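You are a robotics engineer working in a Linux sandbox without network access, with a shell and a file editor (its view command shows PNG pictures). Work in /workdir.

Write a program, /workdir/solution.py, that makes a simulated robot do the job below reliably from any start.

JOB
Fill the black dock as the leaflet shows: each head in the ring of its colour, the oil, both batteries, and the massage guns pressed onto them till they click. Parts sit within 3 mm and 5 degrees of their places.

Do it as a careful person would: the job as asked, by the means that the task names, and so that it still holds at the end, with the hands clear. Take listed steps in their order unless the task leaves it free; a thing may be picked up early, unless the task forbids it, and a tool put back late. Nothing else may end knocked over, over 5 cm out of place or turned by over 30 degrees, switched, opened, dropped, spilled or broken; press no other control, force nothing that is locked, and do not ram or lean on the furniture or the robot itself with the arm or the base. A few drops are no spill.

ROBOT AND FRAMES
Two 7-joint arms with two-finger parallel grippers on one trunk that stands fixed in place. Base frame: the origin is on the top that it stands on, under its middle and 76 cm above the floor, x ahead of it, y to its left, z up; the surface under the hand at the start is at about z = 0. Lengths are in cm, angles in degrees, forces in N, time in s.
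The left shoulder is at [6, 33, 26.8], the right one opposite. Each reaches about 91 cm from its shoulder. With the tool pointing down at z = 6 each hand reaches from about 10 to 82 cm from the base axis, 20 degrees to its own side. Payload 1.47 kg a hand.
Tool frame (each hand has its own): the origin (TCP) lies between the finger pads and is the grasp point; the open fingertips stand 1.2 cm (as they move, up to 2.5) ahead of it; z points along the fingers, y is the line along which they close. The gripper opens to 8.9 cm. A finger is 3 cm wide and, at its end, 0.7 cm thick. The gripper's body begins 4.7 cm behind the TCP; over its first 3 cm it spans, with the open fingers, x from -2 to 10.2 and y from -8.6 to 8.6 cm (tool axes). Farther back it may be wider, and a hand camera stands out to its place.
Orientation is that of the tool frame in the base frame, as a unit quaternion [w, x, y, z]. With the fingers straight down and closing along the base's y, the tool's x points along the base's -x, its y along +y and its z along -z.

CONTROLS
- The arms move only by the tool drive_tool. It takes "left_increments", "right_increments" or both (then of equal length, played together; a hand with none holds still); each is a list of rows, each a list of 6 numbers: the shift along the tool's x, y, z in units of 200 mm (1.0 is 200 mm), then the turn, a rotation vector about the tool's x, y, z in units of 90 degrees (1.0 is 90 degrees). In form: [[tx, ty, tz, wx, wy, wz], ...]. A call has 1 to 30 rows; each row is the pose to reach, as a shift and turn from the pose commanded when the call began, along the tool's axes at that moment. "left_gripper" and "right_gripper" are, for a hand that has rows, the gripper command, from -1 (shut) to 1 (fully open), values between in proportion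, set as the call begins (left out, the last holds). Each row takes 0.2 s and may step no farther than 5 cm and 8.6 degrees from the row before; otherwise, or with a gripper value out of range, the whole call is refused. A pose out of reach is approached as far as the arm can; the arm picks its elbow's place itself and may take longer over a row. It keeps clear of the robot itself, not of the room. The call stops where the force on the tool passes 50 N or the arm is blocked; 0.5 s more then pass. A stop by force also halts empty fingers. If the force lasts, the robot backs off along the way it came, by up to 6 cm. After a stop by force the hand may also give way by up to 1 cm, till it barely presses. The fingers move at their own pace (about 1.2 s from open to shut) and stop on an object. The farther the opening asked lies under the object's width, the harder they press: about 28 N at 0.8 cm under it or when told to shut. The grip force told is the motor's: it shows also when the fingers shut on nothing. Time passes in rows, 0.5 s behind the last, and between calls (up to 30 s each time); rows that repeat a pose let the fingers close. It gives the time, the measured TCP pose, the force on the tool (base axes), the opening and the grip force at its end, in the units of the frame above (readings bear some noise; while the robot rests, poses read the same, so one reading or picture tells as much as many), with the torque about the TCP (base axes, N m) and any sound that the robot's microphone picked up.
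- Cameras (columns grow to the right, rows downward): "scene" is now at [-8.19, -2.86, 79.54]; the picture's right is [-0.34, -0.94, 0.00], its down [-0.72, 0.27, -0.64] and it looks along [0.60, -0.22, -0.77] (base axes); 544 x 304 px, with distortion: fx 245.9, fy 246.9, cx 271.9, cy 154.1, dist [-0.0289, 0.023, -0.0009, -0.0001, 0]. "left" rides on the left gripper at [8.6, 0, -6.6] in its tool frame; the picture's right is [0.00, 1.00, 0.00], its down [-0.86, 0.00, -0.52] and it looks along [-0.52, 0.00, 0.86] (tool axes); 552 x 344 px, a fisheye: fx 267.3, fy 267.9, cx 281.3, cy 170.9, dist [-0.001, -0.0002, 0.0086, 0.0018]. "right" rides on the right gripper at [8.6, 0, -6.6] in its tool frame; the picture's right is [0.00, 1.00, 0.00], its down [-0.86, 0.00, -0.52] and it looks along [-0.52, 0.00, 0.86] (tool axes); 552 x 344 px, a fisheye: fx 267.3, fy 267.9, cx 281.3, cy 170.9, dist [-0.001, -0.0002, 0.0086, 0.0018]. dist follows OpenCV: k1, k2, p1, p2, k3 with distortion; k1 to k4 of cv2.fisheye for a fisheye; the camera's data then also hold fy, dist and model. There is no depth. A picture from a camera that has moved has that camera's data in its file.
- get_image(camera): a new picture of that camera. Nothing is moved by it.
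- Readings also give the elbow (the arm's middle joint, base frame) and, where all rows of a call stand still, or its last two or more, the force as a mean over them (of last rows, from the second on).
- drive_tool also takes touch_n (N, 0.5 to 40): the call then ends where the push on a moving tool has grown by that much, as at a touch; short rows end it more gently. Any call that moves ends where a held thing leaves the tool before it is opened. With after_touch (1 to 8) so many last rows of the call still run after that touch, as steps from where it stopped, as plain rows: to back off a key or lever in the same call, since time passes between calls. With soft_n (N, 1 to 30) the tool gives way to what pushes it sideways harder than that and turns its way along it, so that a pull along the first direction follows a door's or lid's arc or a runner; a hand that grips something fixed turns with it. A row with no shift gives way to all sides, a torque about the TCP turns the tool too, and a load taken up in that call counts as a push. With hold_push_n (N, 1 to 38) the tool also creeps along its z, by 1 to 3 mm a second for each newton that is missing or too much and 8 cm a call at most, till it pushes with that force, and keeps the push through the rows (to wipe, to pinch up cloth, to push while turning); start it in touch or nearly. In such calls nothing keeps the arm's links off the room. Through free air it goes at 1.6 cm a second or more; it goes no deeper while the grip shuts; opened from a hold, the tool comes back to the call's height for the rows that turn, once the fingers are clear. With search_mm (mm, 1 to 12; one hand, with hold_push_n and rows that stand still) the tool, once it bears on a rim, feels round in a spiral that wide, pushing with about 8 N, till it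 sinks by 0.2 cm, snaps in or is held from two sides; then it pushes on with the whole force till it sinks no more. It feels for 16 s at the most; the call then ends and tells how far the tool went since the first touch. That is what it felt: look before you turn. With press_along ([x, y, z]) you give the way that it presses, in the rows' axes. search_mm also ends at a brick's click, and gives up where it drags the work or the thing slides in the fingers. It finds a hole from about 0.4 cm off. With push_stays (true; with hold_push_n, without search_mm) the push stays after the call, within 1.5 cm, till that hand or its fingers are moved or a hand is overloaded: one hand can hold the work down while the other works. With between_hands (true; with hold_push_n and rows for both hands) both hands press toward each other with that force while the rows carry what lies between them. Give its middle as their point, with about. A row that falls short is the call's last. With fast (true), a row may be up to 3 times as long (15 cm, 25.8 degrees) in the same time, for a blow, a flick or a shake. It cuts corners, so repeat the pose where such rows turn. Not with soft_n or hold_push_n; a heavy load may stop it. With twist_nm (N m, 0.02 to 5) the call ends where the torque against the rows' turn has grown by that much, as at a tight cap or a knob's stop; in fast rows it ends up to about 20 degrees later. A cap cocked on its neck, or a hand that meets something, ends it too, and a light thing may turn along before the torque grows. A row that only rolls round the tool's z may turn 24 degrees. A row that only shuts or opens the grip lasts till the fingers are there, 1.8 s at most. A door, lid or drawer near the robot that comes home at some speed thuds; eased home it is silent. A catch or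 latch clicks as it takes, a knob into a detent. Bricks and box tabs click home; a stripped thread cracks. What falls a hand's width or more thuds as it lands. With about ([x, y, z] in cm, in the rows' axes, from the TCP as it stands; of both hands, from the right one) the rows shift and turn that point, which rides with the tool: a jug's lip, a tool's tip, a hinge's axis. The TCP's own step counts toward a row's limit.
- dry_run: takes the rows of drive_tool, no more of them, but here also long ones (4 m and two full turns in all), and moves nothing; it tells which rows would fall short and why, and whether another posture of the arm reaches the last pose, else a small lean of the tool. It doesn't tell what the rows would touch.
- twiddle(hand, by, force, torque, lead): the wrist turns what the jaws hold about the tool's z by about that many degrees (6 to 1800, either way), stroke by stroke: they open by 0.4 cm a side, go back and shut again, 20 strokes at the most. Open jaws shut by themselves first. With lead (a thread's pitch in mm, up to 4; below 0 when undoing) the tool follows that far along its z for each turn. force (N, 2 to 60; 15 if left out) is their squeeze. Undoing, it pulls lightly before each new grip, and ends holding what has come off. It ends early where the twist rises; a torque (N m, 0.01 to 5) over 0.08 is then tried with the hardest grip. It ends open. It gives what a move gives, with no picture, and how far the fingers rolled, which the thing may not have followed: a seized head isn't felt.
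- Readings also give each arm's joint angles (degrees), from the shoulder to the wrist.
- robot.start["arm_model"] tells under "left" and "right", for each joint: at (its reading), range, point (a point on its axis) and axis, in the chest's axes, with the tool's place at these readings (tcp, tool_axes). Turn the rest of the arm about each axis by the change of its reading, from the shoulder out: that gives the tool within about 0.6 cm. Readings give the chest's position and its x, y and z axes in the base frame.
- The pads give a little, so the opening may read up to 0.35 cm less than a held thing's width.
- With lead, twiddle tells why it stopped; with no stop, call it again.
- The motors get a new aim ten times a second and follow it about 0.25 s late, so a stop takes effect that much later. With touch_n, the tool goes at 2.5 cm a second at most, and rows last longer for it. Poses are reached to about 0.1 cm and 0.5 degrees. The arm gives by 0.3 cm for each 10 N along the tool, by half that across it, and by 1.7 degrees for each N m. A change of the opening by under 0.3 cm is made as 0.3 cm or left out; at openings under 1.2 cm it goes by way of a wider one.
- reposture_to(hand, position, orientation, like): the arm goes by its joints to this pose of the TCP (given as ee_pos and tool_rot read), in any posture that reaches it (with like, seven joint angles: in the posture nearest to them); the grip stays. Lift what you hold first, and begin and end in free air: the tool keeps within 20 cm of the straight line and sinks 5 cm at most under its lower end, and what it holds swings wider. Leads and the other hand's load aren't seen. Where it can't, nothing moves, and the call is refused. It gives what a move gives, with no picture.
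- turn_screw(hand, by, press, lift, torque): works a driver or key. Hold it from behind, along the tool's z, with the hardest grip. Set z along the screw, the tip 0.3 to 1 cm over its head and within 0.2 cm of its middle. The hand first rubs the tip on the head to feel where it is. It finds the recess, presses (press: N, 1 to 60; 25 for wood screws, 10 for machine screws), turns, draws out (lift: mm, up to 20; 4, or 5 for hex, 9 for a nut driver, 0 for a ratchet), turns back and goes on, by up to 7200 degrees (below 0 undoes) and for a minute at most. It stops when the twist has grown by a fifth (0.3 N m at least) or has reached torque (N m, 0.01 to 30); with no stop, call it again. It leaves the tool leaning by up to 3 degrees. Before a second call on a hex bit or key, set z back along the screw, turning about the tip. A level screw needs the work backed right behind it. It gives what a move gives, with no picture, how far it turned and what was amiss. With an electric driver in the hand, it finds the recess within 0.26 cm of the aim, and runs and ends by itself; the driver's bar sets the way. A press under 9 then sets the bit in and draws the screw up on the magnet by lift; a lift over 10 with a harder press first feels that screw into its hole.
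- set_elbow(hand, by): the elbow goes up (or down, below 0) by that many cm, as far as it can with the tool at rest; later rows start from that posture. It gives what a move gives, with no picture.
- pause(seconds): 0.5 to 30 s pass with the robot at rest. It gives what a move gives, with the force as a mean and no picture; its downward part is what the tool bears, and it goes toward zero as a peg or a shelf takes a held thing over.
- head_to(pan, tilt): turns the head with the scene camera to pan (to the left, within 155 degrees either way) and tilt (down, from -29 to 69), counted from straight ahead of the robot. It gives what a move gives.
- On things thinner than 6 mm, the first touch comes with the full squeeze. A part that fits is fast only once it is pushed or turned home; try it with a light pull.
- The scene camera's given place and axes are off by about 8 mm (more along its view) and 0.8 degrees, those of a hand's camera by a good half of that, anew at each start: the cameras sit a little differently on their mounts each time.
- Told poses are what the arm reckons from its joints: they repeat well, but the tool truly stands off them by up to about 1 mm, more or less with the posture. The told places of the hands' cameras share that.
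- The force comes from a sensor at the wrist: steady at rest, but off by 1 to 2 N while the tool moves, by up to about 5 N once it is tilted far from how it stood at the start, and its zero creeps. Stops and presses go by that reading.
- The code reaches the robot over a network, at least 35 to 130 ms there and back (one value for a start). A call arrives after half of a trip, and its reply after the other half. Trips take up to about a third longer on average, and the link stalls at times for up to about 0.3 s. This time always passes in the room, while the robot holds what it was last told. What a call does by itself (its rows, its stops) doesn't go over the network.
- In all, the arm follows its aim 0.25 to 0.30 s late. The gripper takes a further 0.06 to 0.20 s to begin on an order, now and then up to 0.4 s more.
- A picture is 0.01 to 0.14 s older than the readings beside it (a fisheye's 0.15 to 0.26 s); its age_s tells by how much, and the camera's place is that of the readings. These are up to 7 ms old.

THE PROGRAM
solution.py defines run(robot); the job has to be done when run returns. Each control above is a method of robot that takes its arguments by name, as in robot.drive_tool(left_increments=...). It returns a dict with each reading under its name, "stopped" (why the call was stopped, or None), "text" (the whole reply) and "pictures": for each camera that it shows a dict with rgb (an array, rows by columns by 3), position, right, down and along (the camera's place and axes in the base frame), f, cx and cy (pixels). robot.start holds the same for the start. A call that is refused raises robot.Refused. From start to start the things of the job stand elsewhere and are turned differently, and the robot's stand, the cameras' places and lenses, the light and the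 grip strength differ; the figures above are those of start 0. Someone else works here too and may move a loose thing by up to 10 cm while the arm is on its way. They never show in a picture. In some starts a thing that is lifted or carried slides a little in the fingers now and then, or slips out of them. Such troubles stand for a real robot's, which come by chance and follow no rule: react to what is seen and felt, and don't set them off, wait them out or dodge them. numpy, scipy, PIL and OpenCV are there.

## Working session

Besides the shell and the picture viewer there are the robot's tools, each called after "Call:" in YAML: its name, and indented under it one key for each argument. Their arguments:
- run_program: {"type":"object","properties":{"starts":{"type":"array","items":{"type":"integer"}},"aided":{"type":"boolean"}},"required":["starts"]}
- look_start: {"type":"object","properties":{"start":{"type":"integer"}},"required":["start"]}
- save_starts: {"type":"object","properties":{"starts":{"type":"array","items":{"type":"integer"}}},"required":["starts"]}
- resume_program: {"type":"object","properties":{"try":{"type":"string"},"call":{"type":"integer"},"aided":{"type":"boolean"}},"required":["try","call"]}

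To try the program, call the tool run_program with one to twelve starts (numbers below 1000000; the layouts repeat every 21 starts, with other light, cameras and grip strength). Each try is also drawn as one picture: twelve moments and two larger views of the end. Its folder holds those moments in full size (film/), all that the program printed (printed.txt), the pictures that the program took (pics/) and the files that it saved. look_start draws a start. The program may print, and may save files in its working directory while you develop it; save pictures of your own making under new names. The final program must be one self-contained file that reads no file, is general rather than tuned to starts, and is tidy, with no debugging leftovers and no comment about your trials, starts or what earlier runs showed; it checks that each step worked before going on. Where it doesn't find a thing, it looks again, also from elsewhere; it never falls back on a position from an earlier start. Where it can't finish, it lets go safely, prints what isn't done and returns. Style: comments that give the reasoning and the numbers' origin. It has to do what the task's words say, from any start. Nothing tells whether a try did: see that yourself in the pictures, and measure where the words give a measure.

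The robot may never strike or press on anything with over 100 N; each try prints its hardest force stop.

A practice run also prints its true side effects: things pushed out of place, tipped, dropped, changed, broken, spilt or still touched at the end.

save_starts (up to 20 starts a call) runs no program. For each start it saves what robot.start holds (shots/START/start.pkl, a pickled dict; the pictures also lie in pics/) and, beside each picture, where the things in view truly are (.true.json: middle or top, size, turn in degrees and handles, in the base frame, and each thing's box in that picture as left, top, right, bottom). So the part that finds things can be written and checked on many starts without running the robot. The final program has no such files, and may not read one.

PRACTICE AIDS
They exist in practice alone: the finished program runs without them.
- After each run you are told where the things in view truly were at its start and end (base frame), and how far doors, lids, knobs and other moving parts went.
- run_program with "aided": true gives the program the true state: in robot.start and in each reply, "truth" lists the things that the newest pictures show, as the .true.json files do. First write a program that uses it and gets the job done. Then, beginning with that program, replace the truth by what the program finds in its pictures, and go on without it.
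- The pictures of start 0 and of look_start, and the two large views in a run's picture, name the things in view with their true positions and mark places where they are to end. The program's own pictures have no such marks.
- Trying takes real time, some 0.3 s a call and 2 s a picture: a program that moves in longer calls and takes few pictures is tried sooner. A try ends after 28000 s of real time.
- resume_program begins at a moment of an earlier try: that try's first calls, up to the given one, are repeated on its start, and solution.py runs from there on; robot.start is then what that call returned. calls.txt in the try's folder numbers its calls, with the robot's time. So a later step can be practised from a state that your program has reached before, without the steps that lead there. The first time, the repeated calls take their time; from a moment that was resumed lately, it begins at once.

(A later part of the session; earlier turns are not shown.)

```bash
cd /workdir; python /tmp/e.py; cat src/a_geometry.py src/b_shapes.py src/c_arm.py
```

```text
"""Fills the massage guns' dock: six heads, the oil, two batteries and two guns.

Every thing is modelled by its shape and colours and found by fitting that model to pictures from
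the hand cameras. A part is taken with a grip that also lets it into its place, measured again in
the fingers and lowered till it bears. A gun is then pressed till its click is heard. What is
believed is checked by a picture before and after each step, and sought anew where it is wrong.
"""
import collections
import contextlib
import copy
import functools
import heapq
import itertools

import cv2
import numpy as np
from scipy.spatial import ConvexHull, cKDTree
from scipy.spatial.transform import Rotation

# ---------------------------------------------------------------------------------------------
# Geometry. Lengths are in cm, angles in degrees, poses are 4 x 4 matrices.
# ---------------------------------------------------------------------------------------------

X, Y, Z = np.eye(3)


def unit(v):
    return v / (np.linalg.norm(v, axis=-1, keepdims=True) + 1e-12)


def pose(position=(0, 0, 0), axes=np.eye(3)):
    result = np.eye(4)
    result[:3, :3], result[:3, 3] = axes, position
    return result


def turn(axis, degrees):
    return pose(axes=Rotation.from_rotvec(axis * np.radians(degrees)).as_matrix())


def inverse(p):
    return pose(-p[:3, 3] @ p[:3, :3], p[:3, :3].T)


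def apply(p, points):
    return points @ p[:3, :3].T + p[:3, 3]


def apply_all(poses, point):
    return poses[:, :3, :3] @ point + poses[:, :3, 3]


def spin(p):
    """A pose's turn as a rotation vector, in radians."""
    return Rotation.from_matrix(p[:3, :3]).as_rotvec()


def angle_between(a, b):
    return np.degrees(np.arccos(np.clip(unit(a) @ unit(b), -1, 1)))


def heading(v):
    return np.degrees(np.arctan2(v[1], v[0]))


def wrap(degrees, period=360):
    return (degrees + period / 2) % period - period / 2


def gap(a, b):
    """The distance and the angle between two poses."""
    cosine = (np.trace(a[:3, :3].T @ b[:3, :3]) - 1) / 2
    return np.linalg.norm(a[:3, 3] - b[:3, 3]), np.degrees(np.arccos(np.clip(cosine, -1, 1)))


class Solid:
    """A convex piece of one colour, kept as its corners and as the planes of its faces."""

    def __init__(self, colour, corners):
        hull = ConvexHull(corners)
        self.colour = colour
        self.corners = hull.points[hull.vertices]
        self.triangles = hull.points[hull.simplices]
        self.normals = hull.equations[:, :3]
        self.planes = np.unique(hull.equations.round(4), axis=0)
        self.centre = (self.corners.min(0) + self.corners.max(0)) / 2
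        self.radius = np.linalg.norm(self.corners - self.centre, axis=1).max()

    def distance(self, points):
        """How far points lie outside (below 0: inside); off a corner it errs on the near side."""
        return (points @ self.planes[:, :3].T + self.planes[:, 3]).max(1)

    def entry(self, eye, rays):
        """How far from the eye each ray enters the piece (inf: it passes by)."""
        depth = np.full(len(rays), np.inf)
        to_centre = self.centre - eye
        near = np.flatnonzero(to_centre @ to_centre - (rays @ to_centre) ** 2 < self.radius ** 2)
        if len(near):
            slope = rays[near] @ self.planes[:, :3].T + 1e-12
            reach = -(self.planes[:, :3] @ eye + self.planes[:, 3]) / slope
            first = np.where(slope < 0, reach, 0).max(1)
            last = np.where(slope > 0, reach, np.inf).min(1)
            depth[near] = np.where(first < last, first, np.inf)
        return depth

    def sample(self, spacing):
        """Points about that far apart on the surface, and their normals."""
        points, normals = [], []
        for (a, b, c), normal in zip(self.triangles, self.normals):
            count = int(max(np.linalg.norm(b - a), np.linalg.norm(c - a)) / spacing * 2) + 2
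            u, v = (np.mgrid[:count, :count].reshape(2, -1, 1) + 0.3) / count
            points.append((a + u * (b - a) + v * (c - a))[(u + v)[:, 0] < 1])
            normals.append(np.tile(normal, (len(points[-1]), 1)))
        points, normals = np.vstack(points), np.vstack(normals)
        cells = np.c_[np.floor(points / spacing), np.round(0.8 * normals)]
        keep = np.unique(cells, axis=0, return_index=True)[1]
        return points[keep], normals[keep]


def section(z, width, depth, corner=None):
    """A level outline about the z axis: an ellipse, or a rectangle with rounded corners."""
    a = np.radians(np.arange(28) * 360 / 28 + 180 / 28)
    c, s = np.cos(a), np.sin(a)
    if corner is None:
        return np.c_[width / 2 * c, depth / 2 * s, np.full(28, z)] * [1.004, 1.004, 1]
    return np.c_[np.sign(c) * (width / 2 - corner) + corner * c,
                 np.sign(s) * (depth / 2 - corner) + corner * s, np.full(28, z)]


def loft(colour, sections, at=np.eye(4)):
    return Solid(colour, apply(at, np.vstack([section(*s) for s in sections])))


def lathe(colour, profile, at=np.eye(4)):
    """A turned piece from (height, radius) pairs."""
    return loft(colour, [(z, 2 * r, 2 * r) for z, r in profile], at)


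def egg(z, radius, half_height, start=-80):
    """The profile of an ellipsoid, from the latitude start to its top."""
    a = np.radians(np.linspace(start, 84, 10))
    return list(zip(z + half_height * np.sin(a), radius * np.cos(a)))


def block(colour, xs, ys, zs):
    return Solid(colour, np.array(list(itertools.product(xs, ys, zs)), float))


# ---------------------------------------------------------------------------------------------
# The things of the job, as measured from pictures and by touch. Each has its origin under its
# middle (a gun: under its handle) and its z upward when it stands as it does in the dock.
# ---------------------------------------------------------------------------------------------

class Shape:
    """Convex pieces, and points spread evenly over their outer surface.

    key: the colour by which it is sought. period: the turn about z after which it looks the
    same (0: it is round). rests: the ways it can lie besides standing, as turns from upright.
    yaws: the turns at which it is sought, if not all.
    """

    def __init__(self, solids, key=None, period=360, rests=(), spacing=0.4, yaws=None):
        self.solids, self.key, self.period, self.yaws = solids, key, period, yaws
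        self.rests = [np.eye(4)] + [turn(*rest) for rest in rests]
        self.corners = np.vstack([solid.corners for solid in solids])
        self.centre = (self.corners.min(0) + self.corners.max(0)) / 2
        self.radius = np.linalg.norm(self.corners - self.centre, axis=1).max()
        self.height = self.corners[:, 2].max()
        self.spacing = spacing

    def skin(self):
        """Points on the outer surface, their normals and their colours."""
        points, normals, colours = [], [], []
        for solid in self.solids:
            p, n = solid.sample(self.spacing)
            bare = np.ones(len(p), bool)
            for other in self.solids:
                if other is not solid:
                    bare &= other.distance(p + 0.01 * n) > 0
            points.append(p[bare])
            normals.append(n[bare])
            colours += [solid.colour] * bare.sum()
        return np.vstack(points), np.vstack(normals), np.array(colours)

    def marks(self):
        """Some 200 points of the skin. Small patches and the key colour count for more."""
        colours = self.skin[2]
        groups = [np.flatnonzero(colours == colour) for colour in sorted(set(colours) - {''})]
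        shares = np.array([len(group) ** 0.5 for group in groups])
        key = sorted(set(colours) - {''}).index(self.key)
        shares[key] = max(shares[key], 0.4 * shares.sum())
        draw = np.random.default_rng(0)
        keep = np.hstack([draw.permutation(group)[:int(200 * share / shares.sum())]
                          for group, share in zip(groups, shares)])
        return [values[keep] for values in self.skin]

    def halo(self):
        """Some 200 points outside the shape's hull, at various distances, and their normals."""
        hull = Solid('', np.vstack([solid.corners for solid in self.solids if solid.colour]))
        points, normals = hull.sample(self.spacing)
        flanks = 1 + 9 * (abs(normals[:, 2]) < 0.7)     # they make the outline as seen from above
        keep = np.random.default_rng(0).choice(len(points), 200, p=flanks / flanks.sum())
        away = np.linspace(0.5, 4, 200)[:, None] * self.spacing
        return points[keep] + away * normals[keep], normals[keep]


def head(colour, crown, period=0, rests=((Y, 90), (Y, 180))):
    """All heads share a black stem and a collar of their own colour."""
    stem = lathe('black', [(0, 0.55), (0.2, 0.7), (2.2, 0.7)])
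    collar = lathe(colour, [(2.2, 1.1), (3.0, 1.1)])
    return Shape([stem, collar] + crown, colour, period, rests)


def rod(colour, start, end, radius):
    sphere = lathe(colour, egg(0, radius, radius)).corners
    return Solid(colour, np.r_[sphere + start, sphere + end])


def fork_crown():
    crown = [rod('blue', (-1.05, 0, 3.43), (1.05, 0, 3.43), 0.61)]
    for side in (-1, 1):
        crown += [rod('blue', (side * 1.05, 0, 3.43), (side * 1.41, 0, 4.0), 0.61),
                  rod('blue', (side * 1.41, 0, 4.0), (side * 1.41, 0, 5.7), 0.62),
                  lathe('blue', egg(5.74, 0.77, 0.77), pose((side * 1.41, 0, 0)))]
    return crown


BARREL_HEIGHT = 8.6
BARREL = pose((0, 0, BARREL_HEIGHT)) @ turn(X, 90)      # its z runs toward the nose, the gun's -y
BATTERY_SHOULDER = 5.5

SHAPES = {
    'cushion': head('white', [
        lathe('white', [(3.0, 1.3), (3.35, 1.73), (3.95, 1.73), (4.25, 1.4)]),
        lathe('white', [(4.15, 1.4), (4.45, 1.75), (5.15, 1.75), (5.45, 1.4)]),
        lathe('white', [(5.35, 1.4), (5.65, 1.69), (5.88, 1.69), (6.1, 1.47)])]),
    'wedge': head('yellow', [loft('yellow', [(2.9, 2.1, 2.1), (4.0, 3.65, 2.27), (5.3, 4.07, 1.25),
                                             (6.37, 4.24, 0.5, 0.15)])], 180, [(X, 88)]),
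    'fork': head('blue', fork_crown(), 180, [(X, 95)]),
    'bullet': head('red', [lathe('red', egg(4.1, 1.2, 2.74, -24))], rests=[(Y, 90)]),
    'flat': head('green', [lathe('green', [(3.0, 1.1), (3.55, 1.88), (4.86, 1.88), (5.17, 1.73)])]),
    'ball': head('orange', [lathe('orange', egg(4.8, 2.09, 2.09, -62) + egg(4.8, 2.09, 2.09, -54))],
                 rests=[(Y, 72)]),
    'oil': Shape([lathe('purple', [(0, 1.6), (0.1, 1.7), (2.55, 1.7)]),
                  lathe('white', [(2.55, 1.7), (7.1, 1.7)]),
                  lathe('purple', [(7.1, 1.7), (7.5, 1.66), (8.2, 1.38), (8.4, 0.8)]),
                  lathe('white', [(8.4, 1.05), (9.95, 1.05)])], 'purple', 0, [(Y, 90)]),
    'battery': Shape([loft('teal', [(0, 3.4, 4.0, 0.85), (BATTERY_SHOULDER, 3.4, 4.0, 0.85)]),
                      loft('black', [(BATTERY_SHOULDER, 2.18, 2.76, 0.4), (7.0, 2.18, 2.76, 0.4),
                                     (7.2, 2.0, 2.56, 0.4)]),
                      block('', (-0.7, 0.7), (-0.8, 0.8), (7.2, 7.22))],
                     'teal', 180, [(X, 90), (Y, 90)]),
    'gun': Shape([loft('black', [(0, 3.42, 4.06, 0.95), (4.3, 3.28, 3.7, 0.95)]),
                  loft('black', [(4.3, 3.28, 3.7, 0.95), (7.6, 3.42, 4.06, 0.95)]),
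                  lathe('grey', [(-5.2, 1.5), (-4.85, 2.42), (1.25, 2.5)], BARREL),
                  lathe('teal', [(1.25, 2.5), (1.7, 2.5)], BARREL),
                  lathe('grey', [(1.7, 2.5), (3.1, 2.5), (4.05, 2.17), (4.75, 1.47)], BARREL),
                  lathe('steel', [(4.75, 1.02), (6.15, 1.02)], BARREL),
                  lathe('black', [(-5.22, 1.5), (-5.2, 1.5)], BARREL)],
                 'teal', 360, [(Y, 90), (Y, -90), (X, -90)], 0.5),
}

# The dock's places in the leaflet's order. All holes end 0.8 cm over the table. In these poses
# the fork and the wedge lie along their row and the guns' noses point at the heads.
DOCK_TOP = 2.8
HOLE_FLOOR = 0.8
RINGS = {'cushion': (7.5, -1.4), 'wedge': (0, -1.4), 'fork': (-7.5, -1.4),
         'bullet': (7.5, -7.2), 'flat': (0, -7.2), 'ball': (-7.5, -7.2)}
WELL = (0, 6.0)
POCKETS = [(7.5, 6.0), (-7.5, 6.0)]
PLACES = ([(kind, pose((*xy, HOLE_FLOOR))) for kind, xy in [*RINGS.items(), ('oil', WELL)]]
          + [('battery', pose((*xy, HOLE_FLOOR))) for xy in POCKETS]
          + [('gun', pose((*xy, HOLE_FLOOR + BATTERY_SHOULDER))) for xy in POCKETS])


def dock_solids():
    """The slab, with rings and holes laid on it as thin discs. A blank colour may look any way."""
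    solids = [block('slate', (-11.8, 11.8), (-10, 10), (0, DOCK_TOP))]
    rings = [(SHAPES[kind].key, xy, 1.68, 1.0) for kind, xy in RINGS.items()]
    for colour, xy, outer, inner in rings + [('', WELL, 2.1, 1.85)]:
        at = pose((*xy, DOCK_TOP))
        solids += [lathe(colour, [(0, outer), (0.02, outer)], at),
                   lathe('black', [(0, inner), (0.04, inner)], at)]
    return solids + [loft('', [(0, 4.1, 4.7, 1), (0.02, 4.1, 4.7, 1)], pose((*xy, DOCK_TOP)))
                     for xy in POCKETS]


def tray_solids():
    """The floor, a peg for a gun, three sockets for heads on the far side, and the rim."""
    solids = [loft('tray', [(0, 27.2, 17.7, 1.2), (0.4, 27.2, 17.7, 1.2)]),
              block('tray', (-2.1, 2.1), (3, 5), (0, 1.9))]
    solids += [lathe('tray', [(0, 1.15), (1.9, 1.15)], pose((x, -4.7, 0))) for x in (-8, 0, 8)]
    for side in (-1, 1):
        solids += [block('tray', (-12.8, 12.8), (side * 8.4, side * 8.85), (0, 1.3)),
                   block('tray', (side * 13.15, side * 13.6), (-8.1, 8.1), (0, 1.3))]
    return solids


def leaflet_solids():
    """A board that leans back on a strut, told by how its foot stands out against the table."""
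    board = [Solid(colour, np.array([(x, y, z) for x in (-21, 21) for y, z in outline]))
             for colour, outline in (('paper', ((-9.65, 0), (-6.7, 5), (-6.7, 0))),
                                     ('', ((-6.7, 0), (-6.7, 5), (6.2, 26.5), (9.65, 0))))]
    return board + [block('table', (-23, 23), (-12.5, -8), (0, 0.02)),
                    block('', (-24, 24), (-13.5, -7), (0, 0.01))]


SHAPES['dock'] = Shape(dock_solids(), 'slate', spacing=0.6)
SHAPES['tray'] = Shape(tray_solids(), 'tray', 180, spacing=0.8)
# The leaflet stands on the robot's side of the table and faces the work.
SHAPES['leaflet'] = Shape(leaflet_solids(), 'paper', spacing=1.0, yaws=range(50, 131, 5))


class Thing:
    def __init__(self, kind, where, shape=None):
        self.kind, self.pose, self.shape = kind, where, shape or SHAPES[kind]
        self.riders = []            # the things that go along when this one is moved
        self.false_alarms = 0       # how often it was thought gone and then found where it had been

    def move_to(self, where):
        for rider in self.riders:
            rider.pose = where @ inverse(self.pose) @ rider.pose
        self.pose = where

    @property
< truncated lines 329-376 >
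... -70, 45, -130, 10, -167])
JOINT_HIGH = np.array([167, 110, 70, 165, 130, 140, 167])
# The links' housings as chains of spheres: joint that carries them, radius, line of centres.
# In long reaches the first passes close over the leaflet.
HOUSINGS = [(1, 5.6, [(0, 6, 0), (0, 6, 8), (0, 0, 9), (0, 0, 20)]),
            (2, 4.8, [(0, 0, 20), (4, 0, 29), (5.25, -6, 29.3)]),
            (3, 4.6, [(5.25, -10, 29.3), (-1.5, -9, 41), (-2.5, 0, 42), (-2.5, 0, 48)]),
            (4, 4.2, [(-2.5, 0, 48), (-2.5, -4, 63)]),
            (5, 4.3, [(-2.5, 0, 63.5), (-10.1, 0, 64), (-10.1, 0, 72)])]
SPHERES = [(joint, radius, point) for joint, radius, line in HOUSINGS
           for a, b in zip(line, line[1:]) for point in np.linspace(a, b, 4)]
SPHERE_JOINTS, SPHERE_RADII, SPHERE_CENTRES = map(np.array, zip(*SPHERES))

BACK = -13              # no camera sees behind the robot, so the elbows keep ahead of this x
FULL_OPENING = 8.9
OVER_LOOSE_PARTS = 15   # a gun in a tray reaches up to 11.5 cm, the fingertips 2.5 cm below the TCP
DOWN = turn(Y, 180)
TINTS = np.arange(-0.8, 1.2, 0.02)      # steps for the logarithms of red over green and over blue


def link_poses(side, joints):
    angles = np.radians(joints) * JOINT_SIGNS[side]
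    steps = np.tile(np.eye(4), (7, 1, 1))
    steps[:, :3, :3] = Rotation.from_rotvec(JOINT_AXES * angles[:, None]).as_matrix()
    steps[:, :3, 3] = JOINT_POINTS - np.einsum('nij,nj->ni', steps[:, :3, :3], JOINT_POINTS)
    steps[0, :3, 3] += SHOULDERS[side]
    return np.array(list(itertools.accumulate(steps, np.matmul)))


def housings(side, joints):
    links = link_poses(side, joints)[SPHERE_JOINTS]
    return np.einsum('nij,nj->ni', links[:, :3, :3], SPHERE_CENTRES) + links[:, :3, 3]


def follow(side, joints, path):
    """The joint angles along a path, or None if the arm cannot go it.

    The robot takes the least joint motion that does each step, so the same is done here. A joint
    that begins outside its bounds may stay there, but not go farther.
    """
    postures = []
    low, high = np.minimum(JOINT_LOW, joints - 1), np.maximum(JOINT_HIGH, joints + 1)
    for goal in path:
        for _ in range(6):
            links = link_poses(side, joints)
            tool = links[-1] @ STRETCHED_TOOL
            error = np.r_[(goal[:3, 3] - tool[:3, 3]) / 100, spin(goal @ inverse(tool))]
            if np.abs(error).max() < 2e-3:
                break
            axes = np.einsum('nij,nj->ni', links[:, :3, :3], JOINT_AXES)
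            points = np.einsum('nij,nj->ni', links[:, :3, :3], JOINT_POINTS) + links[:, :3, 3]
            jacobian = np.c_[np.cross(axes, tool[:3, 3] - points) / 100, axes].T * JOINT_SIGNS[side]
            step = jacobian.T @ np.linalg.solve(jacobian @ jacobian.T + 1e-5 * np.eye(6), error)
            joints = joints + np.degrees(step)
        else:
            return None
        if (joints < low).any() or (joints > high).any():
            return None
        postures.append(joints)
    return postures


def fingertip(opening):
    """How far the fingertips stand ahead of the TCP: they swing on links 5.5 cm long."""
    return np.sqrt(5.5 ** 2 - (opening / 2 - 0.9) ** 2) - 3.0


@functools.lru_cache(None)
def gripper(tenths):
    """The gripper in the tool frame, opened by so many tenths of a cm."""
    inner, tip = tenths / 20, fingertip(tenths / 10)
    solids = [block('robot', (-2.5, 2.5), (-5.2, 5.2), (-9, -4.7)),
              block('robot', (-3.8, 3.8), (-5.2, 5.2), (-15, -7)),
              block('robot', (-6, -3), (-1.8, 1.8), (-12, -8)),
              block('robot', (3.8, 8), (-1.5, 1.5), (-13, -9.5)),
              block('robot', (7.5, 11.5), (-1.6, 1.6), (-10.5, -6.4))]
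    fingers = []
    for side in (-1, 1):
        for half_width, outline in (
                (1.6, [(0, 0), (0.75, 0), (1.4, -1.3), (1.4, -4), (0, -4)]),
                (1.3, [(0, -3.9), (1.6, -3.3), (4.9, -7), (4.9, -8.5), (-1, -7)])):
            fingers.append(Solid('robot', np.array([(x, side * (inner + y), tip + z)
                                                    for x in (-half_width, half_width)
                                                    for y, z in outline])))
    return Shape(fingers), Shape(solids, spacing=1.0)


def gripper_points(opening):
    return np.vstack([shape.skin[0] for shape in gripper(round(opening * 10))])


def hand_pose(position, yaw, lean=(0, 0, 0)):
    """A tool that points down, turned by yaw (180: its camera away from the robot), then leant."""
    leaning = Rotation.from_rotvec(lean, degrees=True).as_matrix()
    return pose(position, leaning) @ turn(Z, yaw) @ DOWN


def yaw_and_lean(tool):
    lean = unit(np.cross(-Z, tool[:3, 2])) * angle_between(-Z, tool[:3, 2])
    return heading(Rotation.from_rotvec(-lean, degrees=True).apply(-tool[:3, 0])), lean


def shifted(p, by):
    return pose(by) @ p


def glide(start, goal, long_way=False, step=2.8):
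    """Poses from start to goal, easing in and out.

    The fastest step is 1.5 times the mean one, so that rows keep under 5 cm and 8.6 degrees.
    """
    (yaw0, lean0), (yaw1, lean1) = yaw_and_lean(start), yaw_and_lean(goal)
    swing = wrap(yaw1 - yaw0)
    swing -= 360 * np.sign(swing) * long_way
    shift = goal[:3, 3] - start[:3, 3]
    count = int(max(np.linalg.norm(shift) / step,
                    (abs(swing) + np.linalg.norm(lean1 - lean0)) / 5.4)) + 2
    t = np.arange(1, count + 1) / count
    return [hand_pose(start[:3, 3] + s * shift, yaw0 + s * swing, lean0 + s * (lean1 - lean0))
            for s in t * t * (3 - 2 * t)]


class Room:
    """Tells how far the robot keeps from the table, a set of things and loose points."""

    FAR = 1.6       # no wider gap is ever asked for

    def __init__(self, things, points):
        self.things = things
        clouds = [thing.points for thing in things] + [points]
        self.owners = np.repeat(np.arange(len(clouds)), [len(cloud) for cloud in clouds])
        self.tree = cKDTree(np.vstack(clouds))

    def clearance(self, points):
        distance, nearest = self.tree.query(points, distance_upper_bound=self.FAR)
        least = min(distance.min(), points[:, 2].min(), self.FAR)
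        # Close to a thing its skin's points are too far apart to tell, so its faces are asked.
        close, owners = points[distance < 1], self.owners[nearest[distance < 1]]
        for owner in np.unique(owners[owners < len(self.things)]):
            least = min(least, self.things[owner].distance(close[owners == owner]).min())
        return least

    def arm_clearance(self, side, joints):
        centres = housings(side, joints)
        to_things = self.tree.query(centres, distance_upper_bound=10)[0]
        return (np.array([to_things, centres[:, 2], centres[:, 0] - BACK]) - SPHERE_RADII).min()


class Setback(Exception):
    """A step did not work; the robot looks again and tries anew."""


class Arm:
    # Where an arm waits: over its own side, high enough to clear the leaflet (26.5 cm) even
    # where reposture_to sinks by 5 cm, and with the elbow up.
    HOMES = {'left': ((45, 40, 36), (-10, -15, 0, 112, 0, 84, -10)),
             'right': ((48, -48, 36), (-20, -5, 0, 102, 0, 83, -20))}

    def __init__(self, robot, side, readings):
        self.robot, self.side, self.readings = robot, side, readings
        self.home = hand_pose(self.HOMES[side][0], 180)
        self.mount = np.eye(4)      # the camera's true pose from its told one
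        self.calibrated = False
        self.tints = np.zeros((len(TINTS) - 1,) * 2)    # how often the camera has seen each
        self.load = None            # the Thing in the fingers
        self.hold = None            # its pose in the tool frame
        self.width = None           # the opening at which the fingers met it
        self.clicks = 0             # how many have been heard while this arm was at work

    def bulk_at_home(self):
        """Points round the waiting arm and its foot. The robot keeps its arms some 2 cm apart."""
        foot = SHOULDERS[self.side] - np.outer((0, 7, 14, 21), Z)
        centres = np.vstack([housings(self.side, np.array(self.HOMES[self.side][1])), foot])
        radii = np.r_[SPHERE_RADII, [7] * len(foot)] + 2
        ways = unit(np.array(list(itertools.product((-1, 0, 1), repeat=3))))
        return np.vstack([apply(self.home, gripper_points(FULL_OPENING)[::10])]
                         + [centres + np.outer(radii, way) for way in ways])

    def reading(self, name):
        return np.array(self.readings[f'{self.side}_{name}'], float)

    @property
    def tool(self):
        w, x, y, z = self.reading('tool_rot')
        return pose(self.reading('ee_pos'), Rotation.from_quat([x, y, z, w]).as_matrix())

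    @property
    def joints(self):
        return self.reading('joint angles')

    @property
    def opening(self):
        return float(np.clip(self.reading('width'), 0, FULL_OPENING))

    @property
    def slipped(self):
        """Has the load left the pads? While it is held, the opening varies by 0.2 cm at most."""
        return bool(self.load) and self.opening < self.width - 0.5

    def check_grip(self):
        if self.slipped:
            raise Setback(f'the {self.load.kind} has slipped out')

    def call(self, control, **arguments):
        reply = getattr(self.robot, control)(**arguments)
        self.readings.update(reply)
        self.clicks += 'snap' in str(reply.get('heard'))
        return reply

    def drive(self, path, opening=None, **options):
        """Send the tool along poses. Returns the last reply, which tells of any stop."""
        if opening is not None:
            options[f'{self.side}_gripper'] = float(np.clip(2 * opening / FULL_OPENING - 1, -1, 1))
        base = self.tool
        for first in range(0, len(path), 30):
            steps = [inverse(base) @ p for p in path[first:first + 30]]
            rows = [[*(step[:3, 3] / 20).tolist(), *(spin(step) / (np.pi / 2)).tolist()]
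                    for step in steps]
            reply = self.call('drive_tool', **{f'{self.side}_increments': rows}, **options)
            base = base @ steps[-1]
            # A call that falls short tells of no stop, but the next rows would begin elsewhere.
            if reply['stopped'] or gap(self.tool, base)[0] > 1:
                break
        return reply

    def go(self, path, opening=None):
        """Go through free air. The last pose is repeated till the arm has caught up with it."""
        self.check_grip()
        stopped = self.drive(path + [path[-1]] * 2, opening)['stopped']
        if stopped:
            raise Setback(stopped)
        if gap(self.tool, path[-1])[0] > 1:
            raise Setback(f'the {self.side} arm fell short of a pose')

    def move(self, goal, opening=None):
        self.go(glide(self.tool, goal), opening)

    def feel(self, goal, force, step=0.5):
        """Go straight toward goal till something is met. Returns how much of the way is left."""
        start = self.tool
        count = int(gap(start, goal)[0] / step) + 1
        self.drive([pose(p, goal[:3, :3]) for p in
                    np.linspace(start[:3, 3], goal[:3, 3], count + 1)[1:]] + [goal], touch_n=force)
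        return (goal[:3, 3] - self.tool[:3, 3]) @ unit(goal[:3, 3] - start[:3, 3])

    def feel_for_hole(self, force):
        """Presses the load down on the rim that it has met, and feels round till it sinks in."""
        self.drive([self.tool] * 3, hold_push_n=force, search_mm=4,
                   press_along=(-self.tool[2, :3]).tolist())

    def set_fingers(self, opening):
        self.drive([self.tool] * 2, opening)

    def raise_elbow(self):
        """Round trips of the hand let the elbow sag to one side, which shows in the third joint."""
        if abs(self.joints[2]) > 25:
            with contextlib.suppress(self.robot.Refused):
                self.call('set_elbow', hand=self.side, by=30)

    def unfold(self):
        """Rise and go home by the joints, which also puts the elbow back up."""
        position, joints = self.HOMES[self.side]
        x, y, z, w = Rotation.from_matrix(self.home[:3, :3]).as_quat().tolist()
        risen = shifted(self.tool, Z * max(position[2] - self.tool[2, 3], 0))
        with contextlib.suppress(self.robot.Refused):
            self.drive(glide(self.tool, risen), None if self.load else FULL_OPENING)
            self.call('reposture_to', hand=self.side, position=list(position),
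                      orientation=[w, x, y, z], like=list(joints))

    def strain(self, tools):
        """A cost for leaning and for twisting the wrist, for many tool poses at once.

        It is endless out of reach: the wrist, 24.7 cm behind the TCP, gets 69 cm from the shoulder.
        """
        tools = np.reshape(tools, (-1, 4, 4))
        wrists = apply_all(tools, -24.7 * Z) - SHOULDERS[self.side]
        leans = np.degrees(np.arccos(np.clip(-tools[:, 2, 2], -1, 1)))
        twists = wrap(heading([tools[:, 0, 0] - tools[:, 1, 1], tools[:, 1, 0] + tools[:, 0, 1]])
                      - heading(wrists.T))
        return np.where(np.linalg.norm(wrists, axis=1) < 69,
                        leans ** 2 / 30 + twists ** 2 / 400, np.inf)

    def route(self, onward, room, opening, load=None, start=None):
        """A way up, across as low as is clear, and down, from which the poses onward can be gone.

        load: points of a carried thing in the tool frame. start: a pose and posture to begin at.
        Returns the way and the posture at the end of onward, or None.
        """
        (tool, joints), goal = start or (self.tool, self.joints), onward[0]
        points = gripper_points(opening)[::5]
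        if load is not None:
            points = np.vstack([points, load[::3]])
        # Where the hand starts or ends close to something, it must at least come no closer.
        least = min([0.7] + [room.clearance(apply(p, points)) for p in (tool, goal)]) - 0.2
        # A load is carried low in case it slips; an empty hand clears all that may have been moved.
        lowest = max(goal[2, 3], OVER_LOOSE_PARTS if load is None else 0)
        for long_way in (False, True):
            for height in lowest + np.arange(0, max(38 - lowest, 1), 2):
                up, over = (shifted(p, Z * max(height - p[2, 3], 0)) for p in (tool, goal))
                across = glide(up, over, long_way)
                if any(room.clearance(apply(p, points)) < 1.5 for p in across):
                    continue
                path = ((glide(tool, up) if height > tool[2, 3] else []) + across
                        + (glide(over, goal) if height > goal[2, 3] else []))
                postures = follow(self.side, joints, path + onward)
                if postures is None:
                    break
                if (all(room.arm_clearance(self.side, q) > 1 for q in postures)
                        and all(room.clearance(apply(p, points)) > least for p in path)):
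                    return path, postures[-1]
        return None
```

```bash
cd /workdir; cat src/d_vision.py
```

```text
# ---------------------------------------------------------------------------------------------
# Seeing with the hand cameras. Colours tell roughly where a thing is; fitting its outline to the
# picture's edges then places it to a few tenths of a millimetre.
# ---------------------------------------------------------------------------------------------

# Hue from, hue to and least saturation of the bright colours. The table's wood has a hue of
# about 38 and a saturation under 0.5.
HUES = {'red': (-20, 12, 0.4), 'orange': (12, 36, 0.62), 'yellow': (36, 70, 0.58),
        'green': (95, 156, 0.3), 'teal': (156, 198, 0.28), 'blue': (200, 245, 0.36),
        'purple': (248, 315, 0.24)}
LABELS = ['unseen', 'wood', 'black', 'dark', 'light', 'white', *HUES]
# How well each label of a pixel goes with a thing's colour, in light and in shade.
LOOKS = {'black': {'black': 1, 'dark': 0.85}, 'slate': {'dark': 1, 'black': 0.9, 'light': 0.6},
         'grey': {'light': 1, 'white': 1, 'dark': 1}, 'tray': {'light': 1, 'white': 1, 'dark': 1},
         'steel': {'light': 1, 'white': 1, 'dark': 1, 'black': 1, 'wood': 0.5},
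         'white': {'white': 1, 'light': 0.75, 'dark': 0.3},
         'paper': {'light': 1, 'white': 1, 'dark': 0.9, 'black': 0.8}, 'table': {'wood': 1},
         **{colour: {colour: 1} for colour in HUES}}
MATCH = {colour: np.array([looks.get(label, 0) for label in LABELS])
         for colour, looks in LOOKS.items()}
LIT_WOOD = np.array([1.0, 0.89, 0.69])      # the table's colour where the grey trays look grey
TABLE = ((20, -95), (76, 45))               # the part of the table that the arms can work on
FIELD = 295                                 # pixels from the centre: beyond is the fisheye's rim


def on_table(points):
    return ((points[:, :2] > TABLE[0]) & (points[:, :2] < TABLE[1])).all(1)


def thinned(points, spacing):
    return points[np.unique(np.round(points / spacing), axis=0, return_index=True)[1]]


def balanced(picture, tally):
    """The picture freed of its camera's cast and exposure, with the lit wood as the reference.

    A cast can make grey look like wood. But most pixels are of one of these two tints, and no
    cast changes the step between them. tally counts the tints in all of a camera's pictures.
    """
    rgb = picture.astype(np.float32) / 255
    sample = cv2.resize(rgb, None, fx=0.25, fy=0.25, interpolation=cv2.INTER_AREA).reshape(-1, 3)
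    sample = sample[sample.min(1) > 0.3 * np.median(sample)]
    tints = np.log(sample[:, :1] / sample[:, 1:])
    tally += np.histogram2d(*tints.T, bins=[TINTS, TINTS])[0]
    counts = cv2.GaussianBlur(tally, (0, 0), 1)
    step = np.round(-np.log(LIT_WOOD[1:]) / (TINTS[1] - TINTS[0])).astype(int)
    pairs = counts * np.roll(counts, step, (0, 1))
    wood_tint = TINTS[list(np.unravel_index(pairs.argmax(), pairs.shape))]
    wood = sample[np.linalg.norm(tints - wood_tint, axis=1) < 0.15]
    if len(wood) < 150:     # hardly any table shows, so the exposure goes by the lighter pixels
        lit = np.percentile(sample, 80) / np.exp([0, *wood_tint])
    else:
        lit = np.median(wood[wood[:, 0] >= np.percentile(wood[:, 0], 60)], axis=0)
    return rgb * (LIT_WOOD / lit).astype(np.float32)


def label_pixels(rgb):
    hue, saturation, value = cv2.split(cv2.cvtColor(cv2.GaussianBlur(rgb, (0, 0), 0.7),
                                                    cv2.COLOR_RGB2HSV))
    # A white part is hardly lighter than a tray, so it is told by outshining what lies round it.
    around = cv2.medianBlur(np.clip(value * 150, 0, 255).astype(np.uint8), 81) / 150
    tests = {colour: ((hue - low) % 360 < high - low) & (saturation > least) & (value > 0.16)
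             for colour, (low, high, least) in HUES.items()}
    tests.update(black=value < 0.3, wood=(abs(hue - 38) < 25) & (saturation > 0.21),
                 dark=value < 0.6, white=value > 1.14 * around)
    return np.select(list(tests.values()), [LABELS.index(name) for name in tests],
                     LABELS.index('light'))


class View:
    """A picture from a hand's camera, with what that hand hides in it."""

    def __init__(self, picture, arm):
        self.arm, self.tool = arm, arm.tool
        self.rgb = balanced(picture['rgb'], arm.tints)
        self.labels = label_pixels(self.rgb)
        axes = Rotation.from_matrix(np.array([picture[k] for k in ('right', 'down', 'along')]).T)
        self.told = pose(picture['position'], axes.as_matrix())
        self.focal = np.array([picture['f'], picture['fy']])
        self.middle = np.array([picture['cx'], picture['cy']])
        self.lens = np.array(picture['dist'], float)
        self.blockers = [Thing('fingers', arm.tool, gripper(round(arm.opening * 10))[0])]
        if arm.load:
            self.blockers.append(Thing(arm.load.kind, arm.tool @ arm.hold))

    @property
    def camera(self):
        return self.told @ self.arm.mount

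    @property
    def eye(self):
        return self.camera[:3, 3]

    def project(self, points):
        local = apply(inverse(self.camera), points)
        off_axis = np.hypot(local[..., 0], local[..., 1]) + 1e-9
        angle = np.arctan2(off_axis, local[..., 2])
        bent = angle * np.polyval([*self.lens[::-1], 1], angle * angle)
        return local[..., :2] * (bent / off_axis)[..., None] * self.focal + self.middle

    def rays(self, pixels):
        flat = (pixels - self.middle) / self.focal
        bent = np.linalg.norm(flat, axis=1, keepdims=True)
        angle = bent / np.polyval([*self.lens[::-1], 1], bent * bent)
        return np.c_[unit(flat) * np.sin(angle), np.cos(angle)] @ self.camera[:3, :3].T

    def shows(self, pixels):
        # The gripper's body fills the lowest rows.
        height, width = self.labels.shape
        return ((pixels > 5).all(-1) & (pixels < (width - 6, height - 20)).all(-1)
                & (np.linalg.norm(pixels - self.middle, axis=-1) < FIELD))

    def labels_at(self, points):
        pixels = self.project(points)
        shown = self.shows(pixels)
        x, y = np.moveaxis(np.where(shown[..., None], pixels + 0.5, 0).astype(int), -1, 0)
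        return self.labels[y, x] * shown

    def cast(self, points, things):
        """Where the line of sight to each point first meets a thing: distance, solid, colour."""
        rays = unit(points - self.eye)
        depth = np.full(len(rays), np.inf)
        solids = np.full(len(rays), None)
        for thing in things:
            to_centre = thing.centre - self.eye
            near = np.flatnonzero(to_centre @ to_centre - (rays @ to_centre) ** 2
                                  < thing.shape.radius ** 2)
            if len(near):
                eye, local = apply(inverse(thing.pose), self.eye), rays[near] @ thing.pose[:3, :3]
                for solid in thing.shape.solids:
                    entry = solid.entry(eye, local)
                    nearer = entry < depth[near]
                    depth[near[nearer]], solids[near[nearer]] = entry[nearer], solid
        return depth, solids, np.array([s.colour if s else 'nothing' for s in solids], object)

    def without(self, things, but=()):
        """The view with the pixels blanked that these things account for, but for some colours."""
        height, width = self.labels.shape
        grid = np.stack(np.meshgrid(np.arange(1.5, width, 4), np.arange(1.5, height, 4)), -1)
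        met = self.cast(self.eye + self.rays(grid.reshape(-1, 2)), things)[2]
        covered = np.uint8(~np.isin(met, ['nothing', *but])).reshape(grid.shape[:2])
        covered = cv2.resize(covered, (width, height), interpolation=cv2.INTER_NEAREST)
        view = copy.copy(self)
        view.labels = np.where(cv2.dilate(covered, np.ones((5, 5), np.uint8)), 0, self.labels)
        return view

    def scene_for(self, thing, scene):
        hand = self.blockers[:1] if thing is self.arm.load else self.blockers
        return [thing] + hand + [other for other in scene if other is not thing]

    def outline(self, thing, scene):
        """Points where the thing's visible colours end, the outward normals there, the colours."""
        eye = apply(inverse(thing.pose), self.eye)
        points, normals, owners = [], [], []
        for solid in thing.shape.solids:
            sight = unit(solid.centre - eye)
            across = unit(np.cross(sight, (0.3, 0.5, 0.8)))
            rays = solid.corners - eye
            flat = (rays @ np.c_[across, np.cross(sight, across)]
                    / np.maximum(rays @ sight, 1e-3)[:, None])
            starts = solid.corners[cv2.convexHull(np.float32(flat), returnPoints=False)[:, 0]]
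            ends = np.roll(starts, -1, 0)
            planes = np.cross(unit(starts - eye), unit(ends - eye))
            lengths = np.linalg.norm(planes, axis=1) * self.focal[0]
            total = np.cumsum(lengths)
            at = np.arange(0, total[-1], max(2.5, total[-1] / 130))
            side = np.searchsorted(total, at, 'right')
            part = ((total[side] - at) / lengths[side])[:, None]
            points.append(starts[side] * part + ends[side] * (1 - part))
            normals.append(unit(planes[side]) * -np.sign(planes[side] @ sight)[:, None])
            owners += [solid] * len(side)
        points = apply(thing.pose, np.vstack(points))
        normals, owners = np.vstack(normals) @ thing.pose[:3, :3].T, np.array(owners)
        shown = self.shows(self.project(points))
        points, normals, owners = points[shown], normals[shown], owners[shown]
        pixel = normals * np.linalg.norm(points - self.eye, axis=1, keepdims=True) / self.focal[0]
        _, solids, colours = self.cast(np.r_[points - 0.7 * pixel, points + 2 * pixel],
                                       self.scene_for(thing, scene))
        inside, outside = np.split(colours, 2)
        keep = ((solids[:len(points)] == owners) & (inside != outside) & (outside != 'robot')
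                & (inside != '') & (outside != ''))
        return points[keep], normals[keep], inside[keep]

    def edges(self, points, normals, colours, reach):
        """Seeks an edge along each normal, within reach pixels, that has the colour on its inside.

        Returns its offset in pixels, its strength, and the pixels that a cm makes there.
        """
        pixels = self.project(points)
        outward = (self.project(points + 0.01 * normals) - pixels) / 0.01
        scale = np.linalg.norm(outward, axis=1)
        outward /= scale[:, None]
        offsets = np.arange(-reach - 2.25, reach + 2.3, 0.5)
        line = pixels[:, None] + outward[:, None] * offsets[:, None]
        sideways = outward[:, None, ::-1] * (1, -1)
        profile = sum(cv2.remap(self.rgb, (line + k * sideways).astype(np.float32), None,
                                cv2.INTER_CUBIC) for k in (-1, 0, 1)) / 3
        strength = np.linalg.norm(profile[:, 3:] - profile[:, :-3], axis=2)
        labels = cv2.remap(self.labels.astype(np.uint8), line.astype(np.float32), None,
                           cv2.INTER_NEAREST)
        inside = np.take_along_axis(np.array([MATCH[colour] for colour in colours]), labels, 1)
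        offsets = offsets[:-3] + 0.75
        behind, beyond = (inside.take(np.arange(len(offsets)) + k, 1, mode='clip') for k in (-2, 7))
        # Where a hue goes on beyond an edge, that is only a face in shade.
        beyond = beyond * np.isin(colours, list(HUES))[:, None]
        merit = strength * (0.25 + behind) * (1 - 0.8 * beyond)
        merit *= np.exp(-0.8 * (offsets / reach) ** 2)
        rows, best = np.arange(len(points)), merit.argmax(1)
        for _ in range(3):
            best = np.clip(best, 1, len(offsets) - 2)
            before, peak, after = (strength[rows, best + k] for k in (-1, 0, 1))
            found = offsets[best] + 0.5 * np.clip(
                0.5 * (before - after) / np.minimum(before - 2 * peak + after, -1e-6), -1, 1)
            best = best + (after > peak) - (before > peak).astype(int)
        return found, peak, scale


def nudge(changes):
    """The pose of a shift and a rotation vector; also for many at once."""
    poses = np.tile(np.eye(4), (*changes.shape[:-1], 1, 1))
    poses[..., :3, 3] = changes[..., :3]
    poses[..., :3, :3] = Rotation.from_rotvec(changes[..., 3:]).as_matrix()
    return poses


class Belief:
    """Where a thing is expected, and how far it may be off: cm and degrees along the given axes."""

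    def __init__(self, thing, shifts, turns, axes=np.eye(3), centre=None):
        self.thing, self.expected = thing, thing.pose
        self.pivot = thing.shape.centre if centre is None else centre
        self.weights = np.kron(np.eye(2), axes.T) / np.r_[shifts, np.radians(turns)][:, None]

    def error(self):
        return np.r_[apply(self.thing.pose, self.pivot) - apply(self.expected, self.pivot),
                     spin(self.thing.pose @ inverse(self.expected))]


def sliding(thing, rise=1e-3):
    return Belief(thing, (2, 2, rise), (1e-3, 1e-3, 15))


def tumbled(thing):
    return Belief(thing, (2, 2, 1), (15, 15, 15))


# The hands' cameras sit some 0.4 cm and 0.5 degrees off their told places.
MOUNT_WEIGHTS = np.diag(1 / np.r_[[0.4] * 3, np.radians([0.5] * 3)])
EDGE_NOISE = 1.0    # pixels; well above one point's scatter, as neighbours share their errors


def fit(beliefs, views, scene, reaches=(8, 5, 3, 2), calibrate=None):
    """Moves things till their outlines lie on the pictures' edges (Gauss-Newton).

    calibrate: an arm whose camera's mount is fitted along with them.
    """
    size = 6 * len(beliefs) + 6
    for reach in reaches:
        slopes, offsets, weights = [np.zeros((0, size))], [[]], [[]]
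        priors, errors = np.eye(size), np.zeros(size)
        for i, belief in enumerate(beliefs):
            own = slice(6 * i, 6 * i + 6)
            priors[own, own], errors[own] = belief.weights, belief.error()
            pivot = apply(belief.thing.pose, belief.pivot)
            for view in views:
                points, normals, colours = view.outline(belief.thing, scene)
                if len(points) == 0:
                    continue
                offset, strength, scale = view.edges(points, normals, colours, reach)
                slope = np.zeros((len(points), size))
                slope[:, own] = np.c_[normals, np.cross(points - pivot, normals)]
                if view.arm is calibrate:
                    axes, levers = view.camera[:3, :3], np.cross(points - view.eye, normals)
                    slope[:, -6:] = -np.c_[normals @ axes, levers @ axes]
                slopes.append(slope * scale[:, None])
                offsets.append(offset)
                weights.append(np.clip(strength / 0.2, 0, 1) ** 2 / EDGE_NOISE ** 2)
        if calibrate:
            priors[-6:, -6:] = MOUNT_WEIGHTS
            errors[-6:] = np.r_[calibrate.mount[:3, 3], spin(calibrate.mount)]
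        slopes, offsets, weights = np.vstack(slopes), np.hstack(offsets), np.hstack(weights)
        stiffness, change = priors.T @ priors, np.zeros(size)
        for width in np.geomspace(reach, max(reach / 6, 0.5), 6):
            trust = slopes.T * weights / (1 + ((offsets - slopes @ change) / width) ** 2)
            change = np.linalg.solve(trust @ slopes + stiffness,
                                     trust @ offsets - stiffness @ errors)
        for belief, step in zip(beliefs, change.reshape(-1, 6)):
            pivot = pose(apply(belief.thing.pose, belief.pivot))
            belief.thing.move_to(pivot @ nudge(step) @ inverse(pivot) @ belief.thing.pose)
        if calibrate:
            calibrate.mount = calibrate.mount @ nudge(change[-6:])


# Things that are really there score 0.5 to 0.9, mistaken ones seldom over 0.4.
LIKELY, CERTAIN = 0.4, 0.55


def judge(thing, views, scene, share=0.4):
    """How well the pictures bear a thing out (0 to 1), and how many show that share of it."""
    points, normals, colours = thing.shape.marks
    points, normals = apply(thing.pose, points), normals @ thing.pose[:3, :3].T
    matches, hits, witnesses = [], [], 0
    for view in views:
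        facing = np.sum(normals * unit(view.eye - points), 1) > 0.3
        labels = view.labels_at(points)
        depth = view.cast(points, view.scene_for(thing, scene))[0]
        seen = facing & (labels > 0) & (depth > np.linalg.norm(points - view.eye, axis=1) - 0.1)
        witnesses += seen.sum() > share * facing.sum()
        matches += [MATCH[colour][label] for colour, label in zip(colours[seen], labels[seen])]
        rim, outward, inside = view.outline(thing, scene)
        if len(rim):
            offset, strength, scale = view.edges(rim, outward, inside, 3)
            beyond = np.array(LABELS)[view.labels_at(rim + 4 * outward / scale[:, None])]
            goes_on = (beyond == inside) & np.isin(beyond, list(HUES))
            hits += list((abs(offset) < 0.7 + 0.04 * scale) & (strength > 0.07) & ~goes_on)
    if not matches or not hits:
        return 0, 0
    return np.mean(matches) * np.mean(hits), witnesses


def colour_scores(shape, poses, views, every=1):
    """For many poses at once: do the shape's colours show, and does its key colour end with it?"""
    points, normals, colours = (values[::every] for values in shape.marks)
    halo, halo_normals = (values[::every] for values in shape.halo)
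    axes, origins = poses[:, :3, :3].transpose(0, 2, 1), poses[:, None, :3, 3]
    match = np.array([MATCH[colour] for colour in colours]) ** 3     # favours the plain cases
    gain, seen, spill, rims = np.zeros((4, len(poses)))
    for view in views:
        sight = np.einsum('hij,hj->hi', axes, unit(view.eye - apply_all(poses, shape.centre)))
        facing, labels = np.maximum(sight @ normals.T, 0), view.labels_at(points @ axes + origins)
        gain += (facing * match[np.arange(len(points)), labels]).sum(1)
        seen += (facing * np.where(labels > 0, 1, 0.3)).sum(1)
        labels = view.labels_at(halo @ axes + origins)
        rim = (abs(sight @ halo_normals.T + 0.15) < 0.5) & (labels > 0)
        spill += (rim & (MATCH[shape.key][labels] == 1)).sum(1)
        rims += rim.sum(1)
    return gain / (seen + 1e-6) * (1 - spill / (rims + 1))


def polish(belief, views, spreads=(0.3, 0.2, 0.12, 0.07)):
    """Moves a thing to where its colours match best, in ever smaller shares of its leeway."""
    thing, draw = belief.thing, np.random.default_rng(0)
    for spread in spreads:
        pivot = pose(apply(thing.pose, belief.pivot))
        steps = np.linalg.solve(belief.weights, draw.normal(0, spread, (6, 60))).T
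        poses = pivot @ nudge(np.vstack([np.zeros(6), steps])) @ inverse(pivot) @ thing.pose
        thing.move_to(poses[colour_scores(thing.shape, poses, views).argmax()])
    return thing.pose


def guesses(shape, rest, views, scene):
    """Poses in which the shape, lying so, would put its key colour on pixels of that colour."""
    points, normals, colours = shape.skin
    keyed = (colours == shape.key) & ((normals @ rest[:3, :3].T)[:, 2] > 0.2)
    anchor = apply(rest, (points[keyed] if keyed.any() else points).mean(0))
    height = anchor[2] - apply(rest, shape.corners)[:, 2].min()
    found, draw = [], np.random.default_rng(0)
    for view in views:
        rays = view.rays(np.argwhere(MATCH[shape.key][view.labels] == 1)[:, ::-1])
        rays = rays[rays[:, 2] < -0.3]
        spots = view.eye + rays * (height - view.eye[2]) / rays[:, 2:]
        # Scattering closes the gaps that glare and other colours leave.
        spots[:, :2] += draw.normal(0, 0.1 * shape.radius, (len(spots), 2))
        spots = thinned(spots[on_table(spots)], 2 * shape.spacing)
        floors = floor_under(spots, scene)
        found.append(spots + (spots - view.eye) * (floors / (height - view.eye[2]))[:, None])
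    spots = thinned(np.vstack(found), 2 * shape.spacing)
    yaws = shape.yaws or range(0, (shape.period if abs(rest[2, 2]) > 0.99 else 360) or 1, 15)
    poses = np.array([turn(Z, yaw) @ pose(-anchor) @ rest for yaw in yaws])
    poses = np.repeat(poses[None], len(spots), 0)
    poses[..., :3, 3] += spots[:, None]
    return poses.reshape(-1, 4, 4)


def likeliest(shape, poses, views, count, least):
    """The few poses, well apart from each other, that the colours speak for most."""
    if len(poses) > 2000:
        rough = np.hstack([colour_scores(shape, batch, views, every=5)
                           for batch in np.array_split(poses, len(poses) // 2000)])
        poses = poses[np.argsort(-rough)[:2000]]
    scores, centres = colour_scores(shape, poses, views), apply_all(poses, shape.centre)
    found = []
    while len(found) < count and scores.max(initial=0) > least:
        best = scores.argmax()
        found.append(poses[best])
        # The product of two turns' matrices is over 2.4 where they differ by under 45 degrees.
        alike = np.einsum('hij,ij->h', poses[:, :3, :3], poses[best, :3, :3]) > 2.4
        scores[alike & (np.linalg.norm(centres - centres[best], axis=1) < 0.3 * shape.radius)] = 0
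    return found


def calibrate_roughly(arm, views, dock, leeway):
    """Shifts a camera's mount so that its views, each by itself, see the dock in one place."""
    rows, shifts = [np.diag(0.1 / np.array([leeway, leeway, 1, 1, 1]))], [np.zeros(5)]
    for view in views:
        seen = Thing('dock', dock.pose)
        polish(sliding(seen), [view], (0.4, 0.2, 0.1))
        fit([sliding(seen, rise=1)], [view], [], (8, 6, 4, 3, 2))
        score, witnesses = judge(seen, [view], [])
        if witnesses and score > LIKELY:
            rows.append(np.c_[np.eye(3, 2), -view.camera[:3, :3]])
            shifts.append(seen.centre - dock.centre)
    x, y, *mount = np.linalg.lstsq(np.vstack(rows), np.hstack(shifts), rcond=None)[0]
    dock.move_to(shifted(dock.pose, (x, y, 0)))
    arm.mount = arm.mount @ pose(mount)


def measure_hold(view, scene):
    """Fits the load anew. Tells whether it could be made out.

    One view tells its turn and its distance worse than the grip keeps them: as a rule it stays
    put or sinks straight down. So a swing about the pads, and then a slide aside, is believed
    only where it explains the picture clearly better; far better for a head, which is too light
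    to swing by itself and whose shaded flank hardly shows over the dock.
    """
    arm, part, closing = view.arm, view.arm.load, view.tool[:3, 1]
    level = unit(np.cross(closing, Z))
    axes = np.c_[level, closing, np.cross(level, closing)]
    between_pads = apply(inverse(arm.hold), Z)
    unsure = 0.9 * LIKELY       # the hand shades its load, which lowers a white one's score
    best, where = unsure, view.tool @ arm.hold
    for aside, swing, handicap in ((0.03, 0.05, 0), (0.03, 0.05, 0.03), (0.1, 15, 0.1),
                                   (1, 0.05, 0.12), (0.3, 70, 0.15)):
        part.pose = view.tool @ arm.hold
        roll = min(swing / 2, 2)
        belief = Belief(part, (aside, 0.08, 1), (roll, swing, roll), axes, between_pads)
        if handicap:
            polish(belief, [view], (0.8, 0.8, 0.5, 0.3, 0.2, 0.1, 0.05))
        fit([belief], [view], scene)
        score = judge(part, [view], scene)[0] - handicap * (3 if swing + aside > 1 and light else 1)
        if score > best:
            best, where = score, part.pose
    part.pose = view.blockers[1].pose = where
    arm.hold = inverse(view.tool) @ where
    return best > unsure
```

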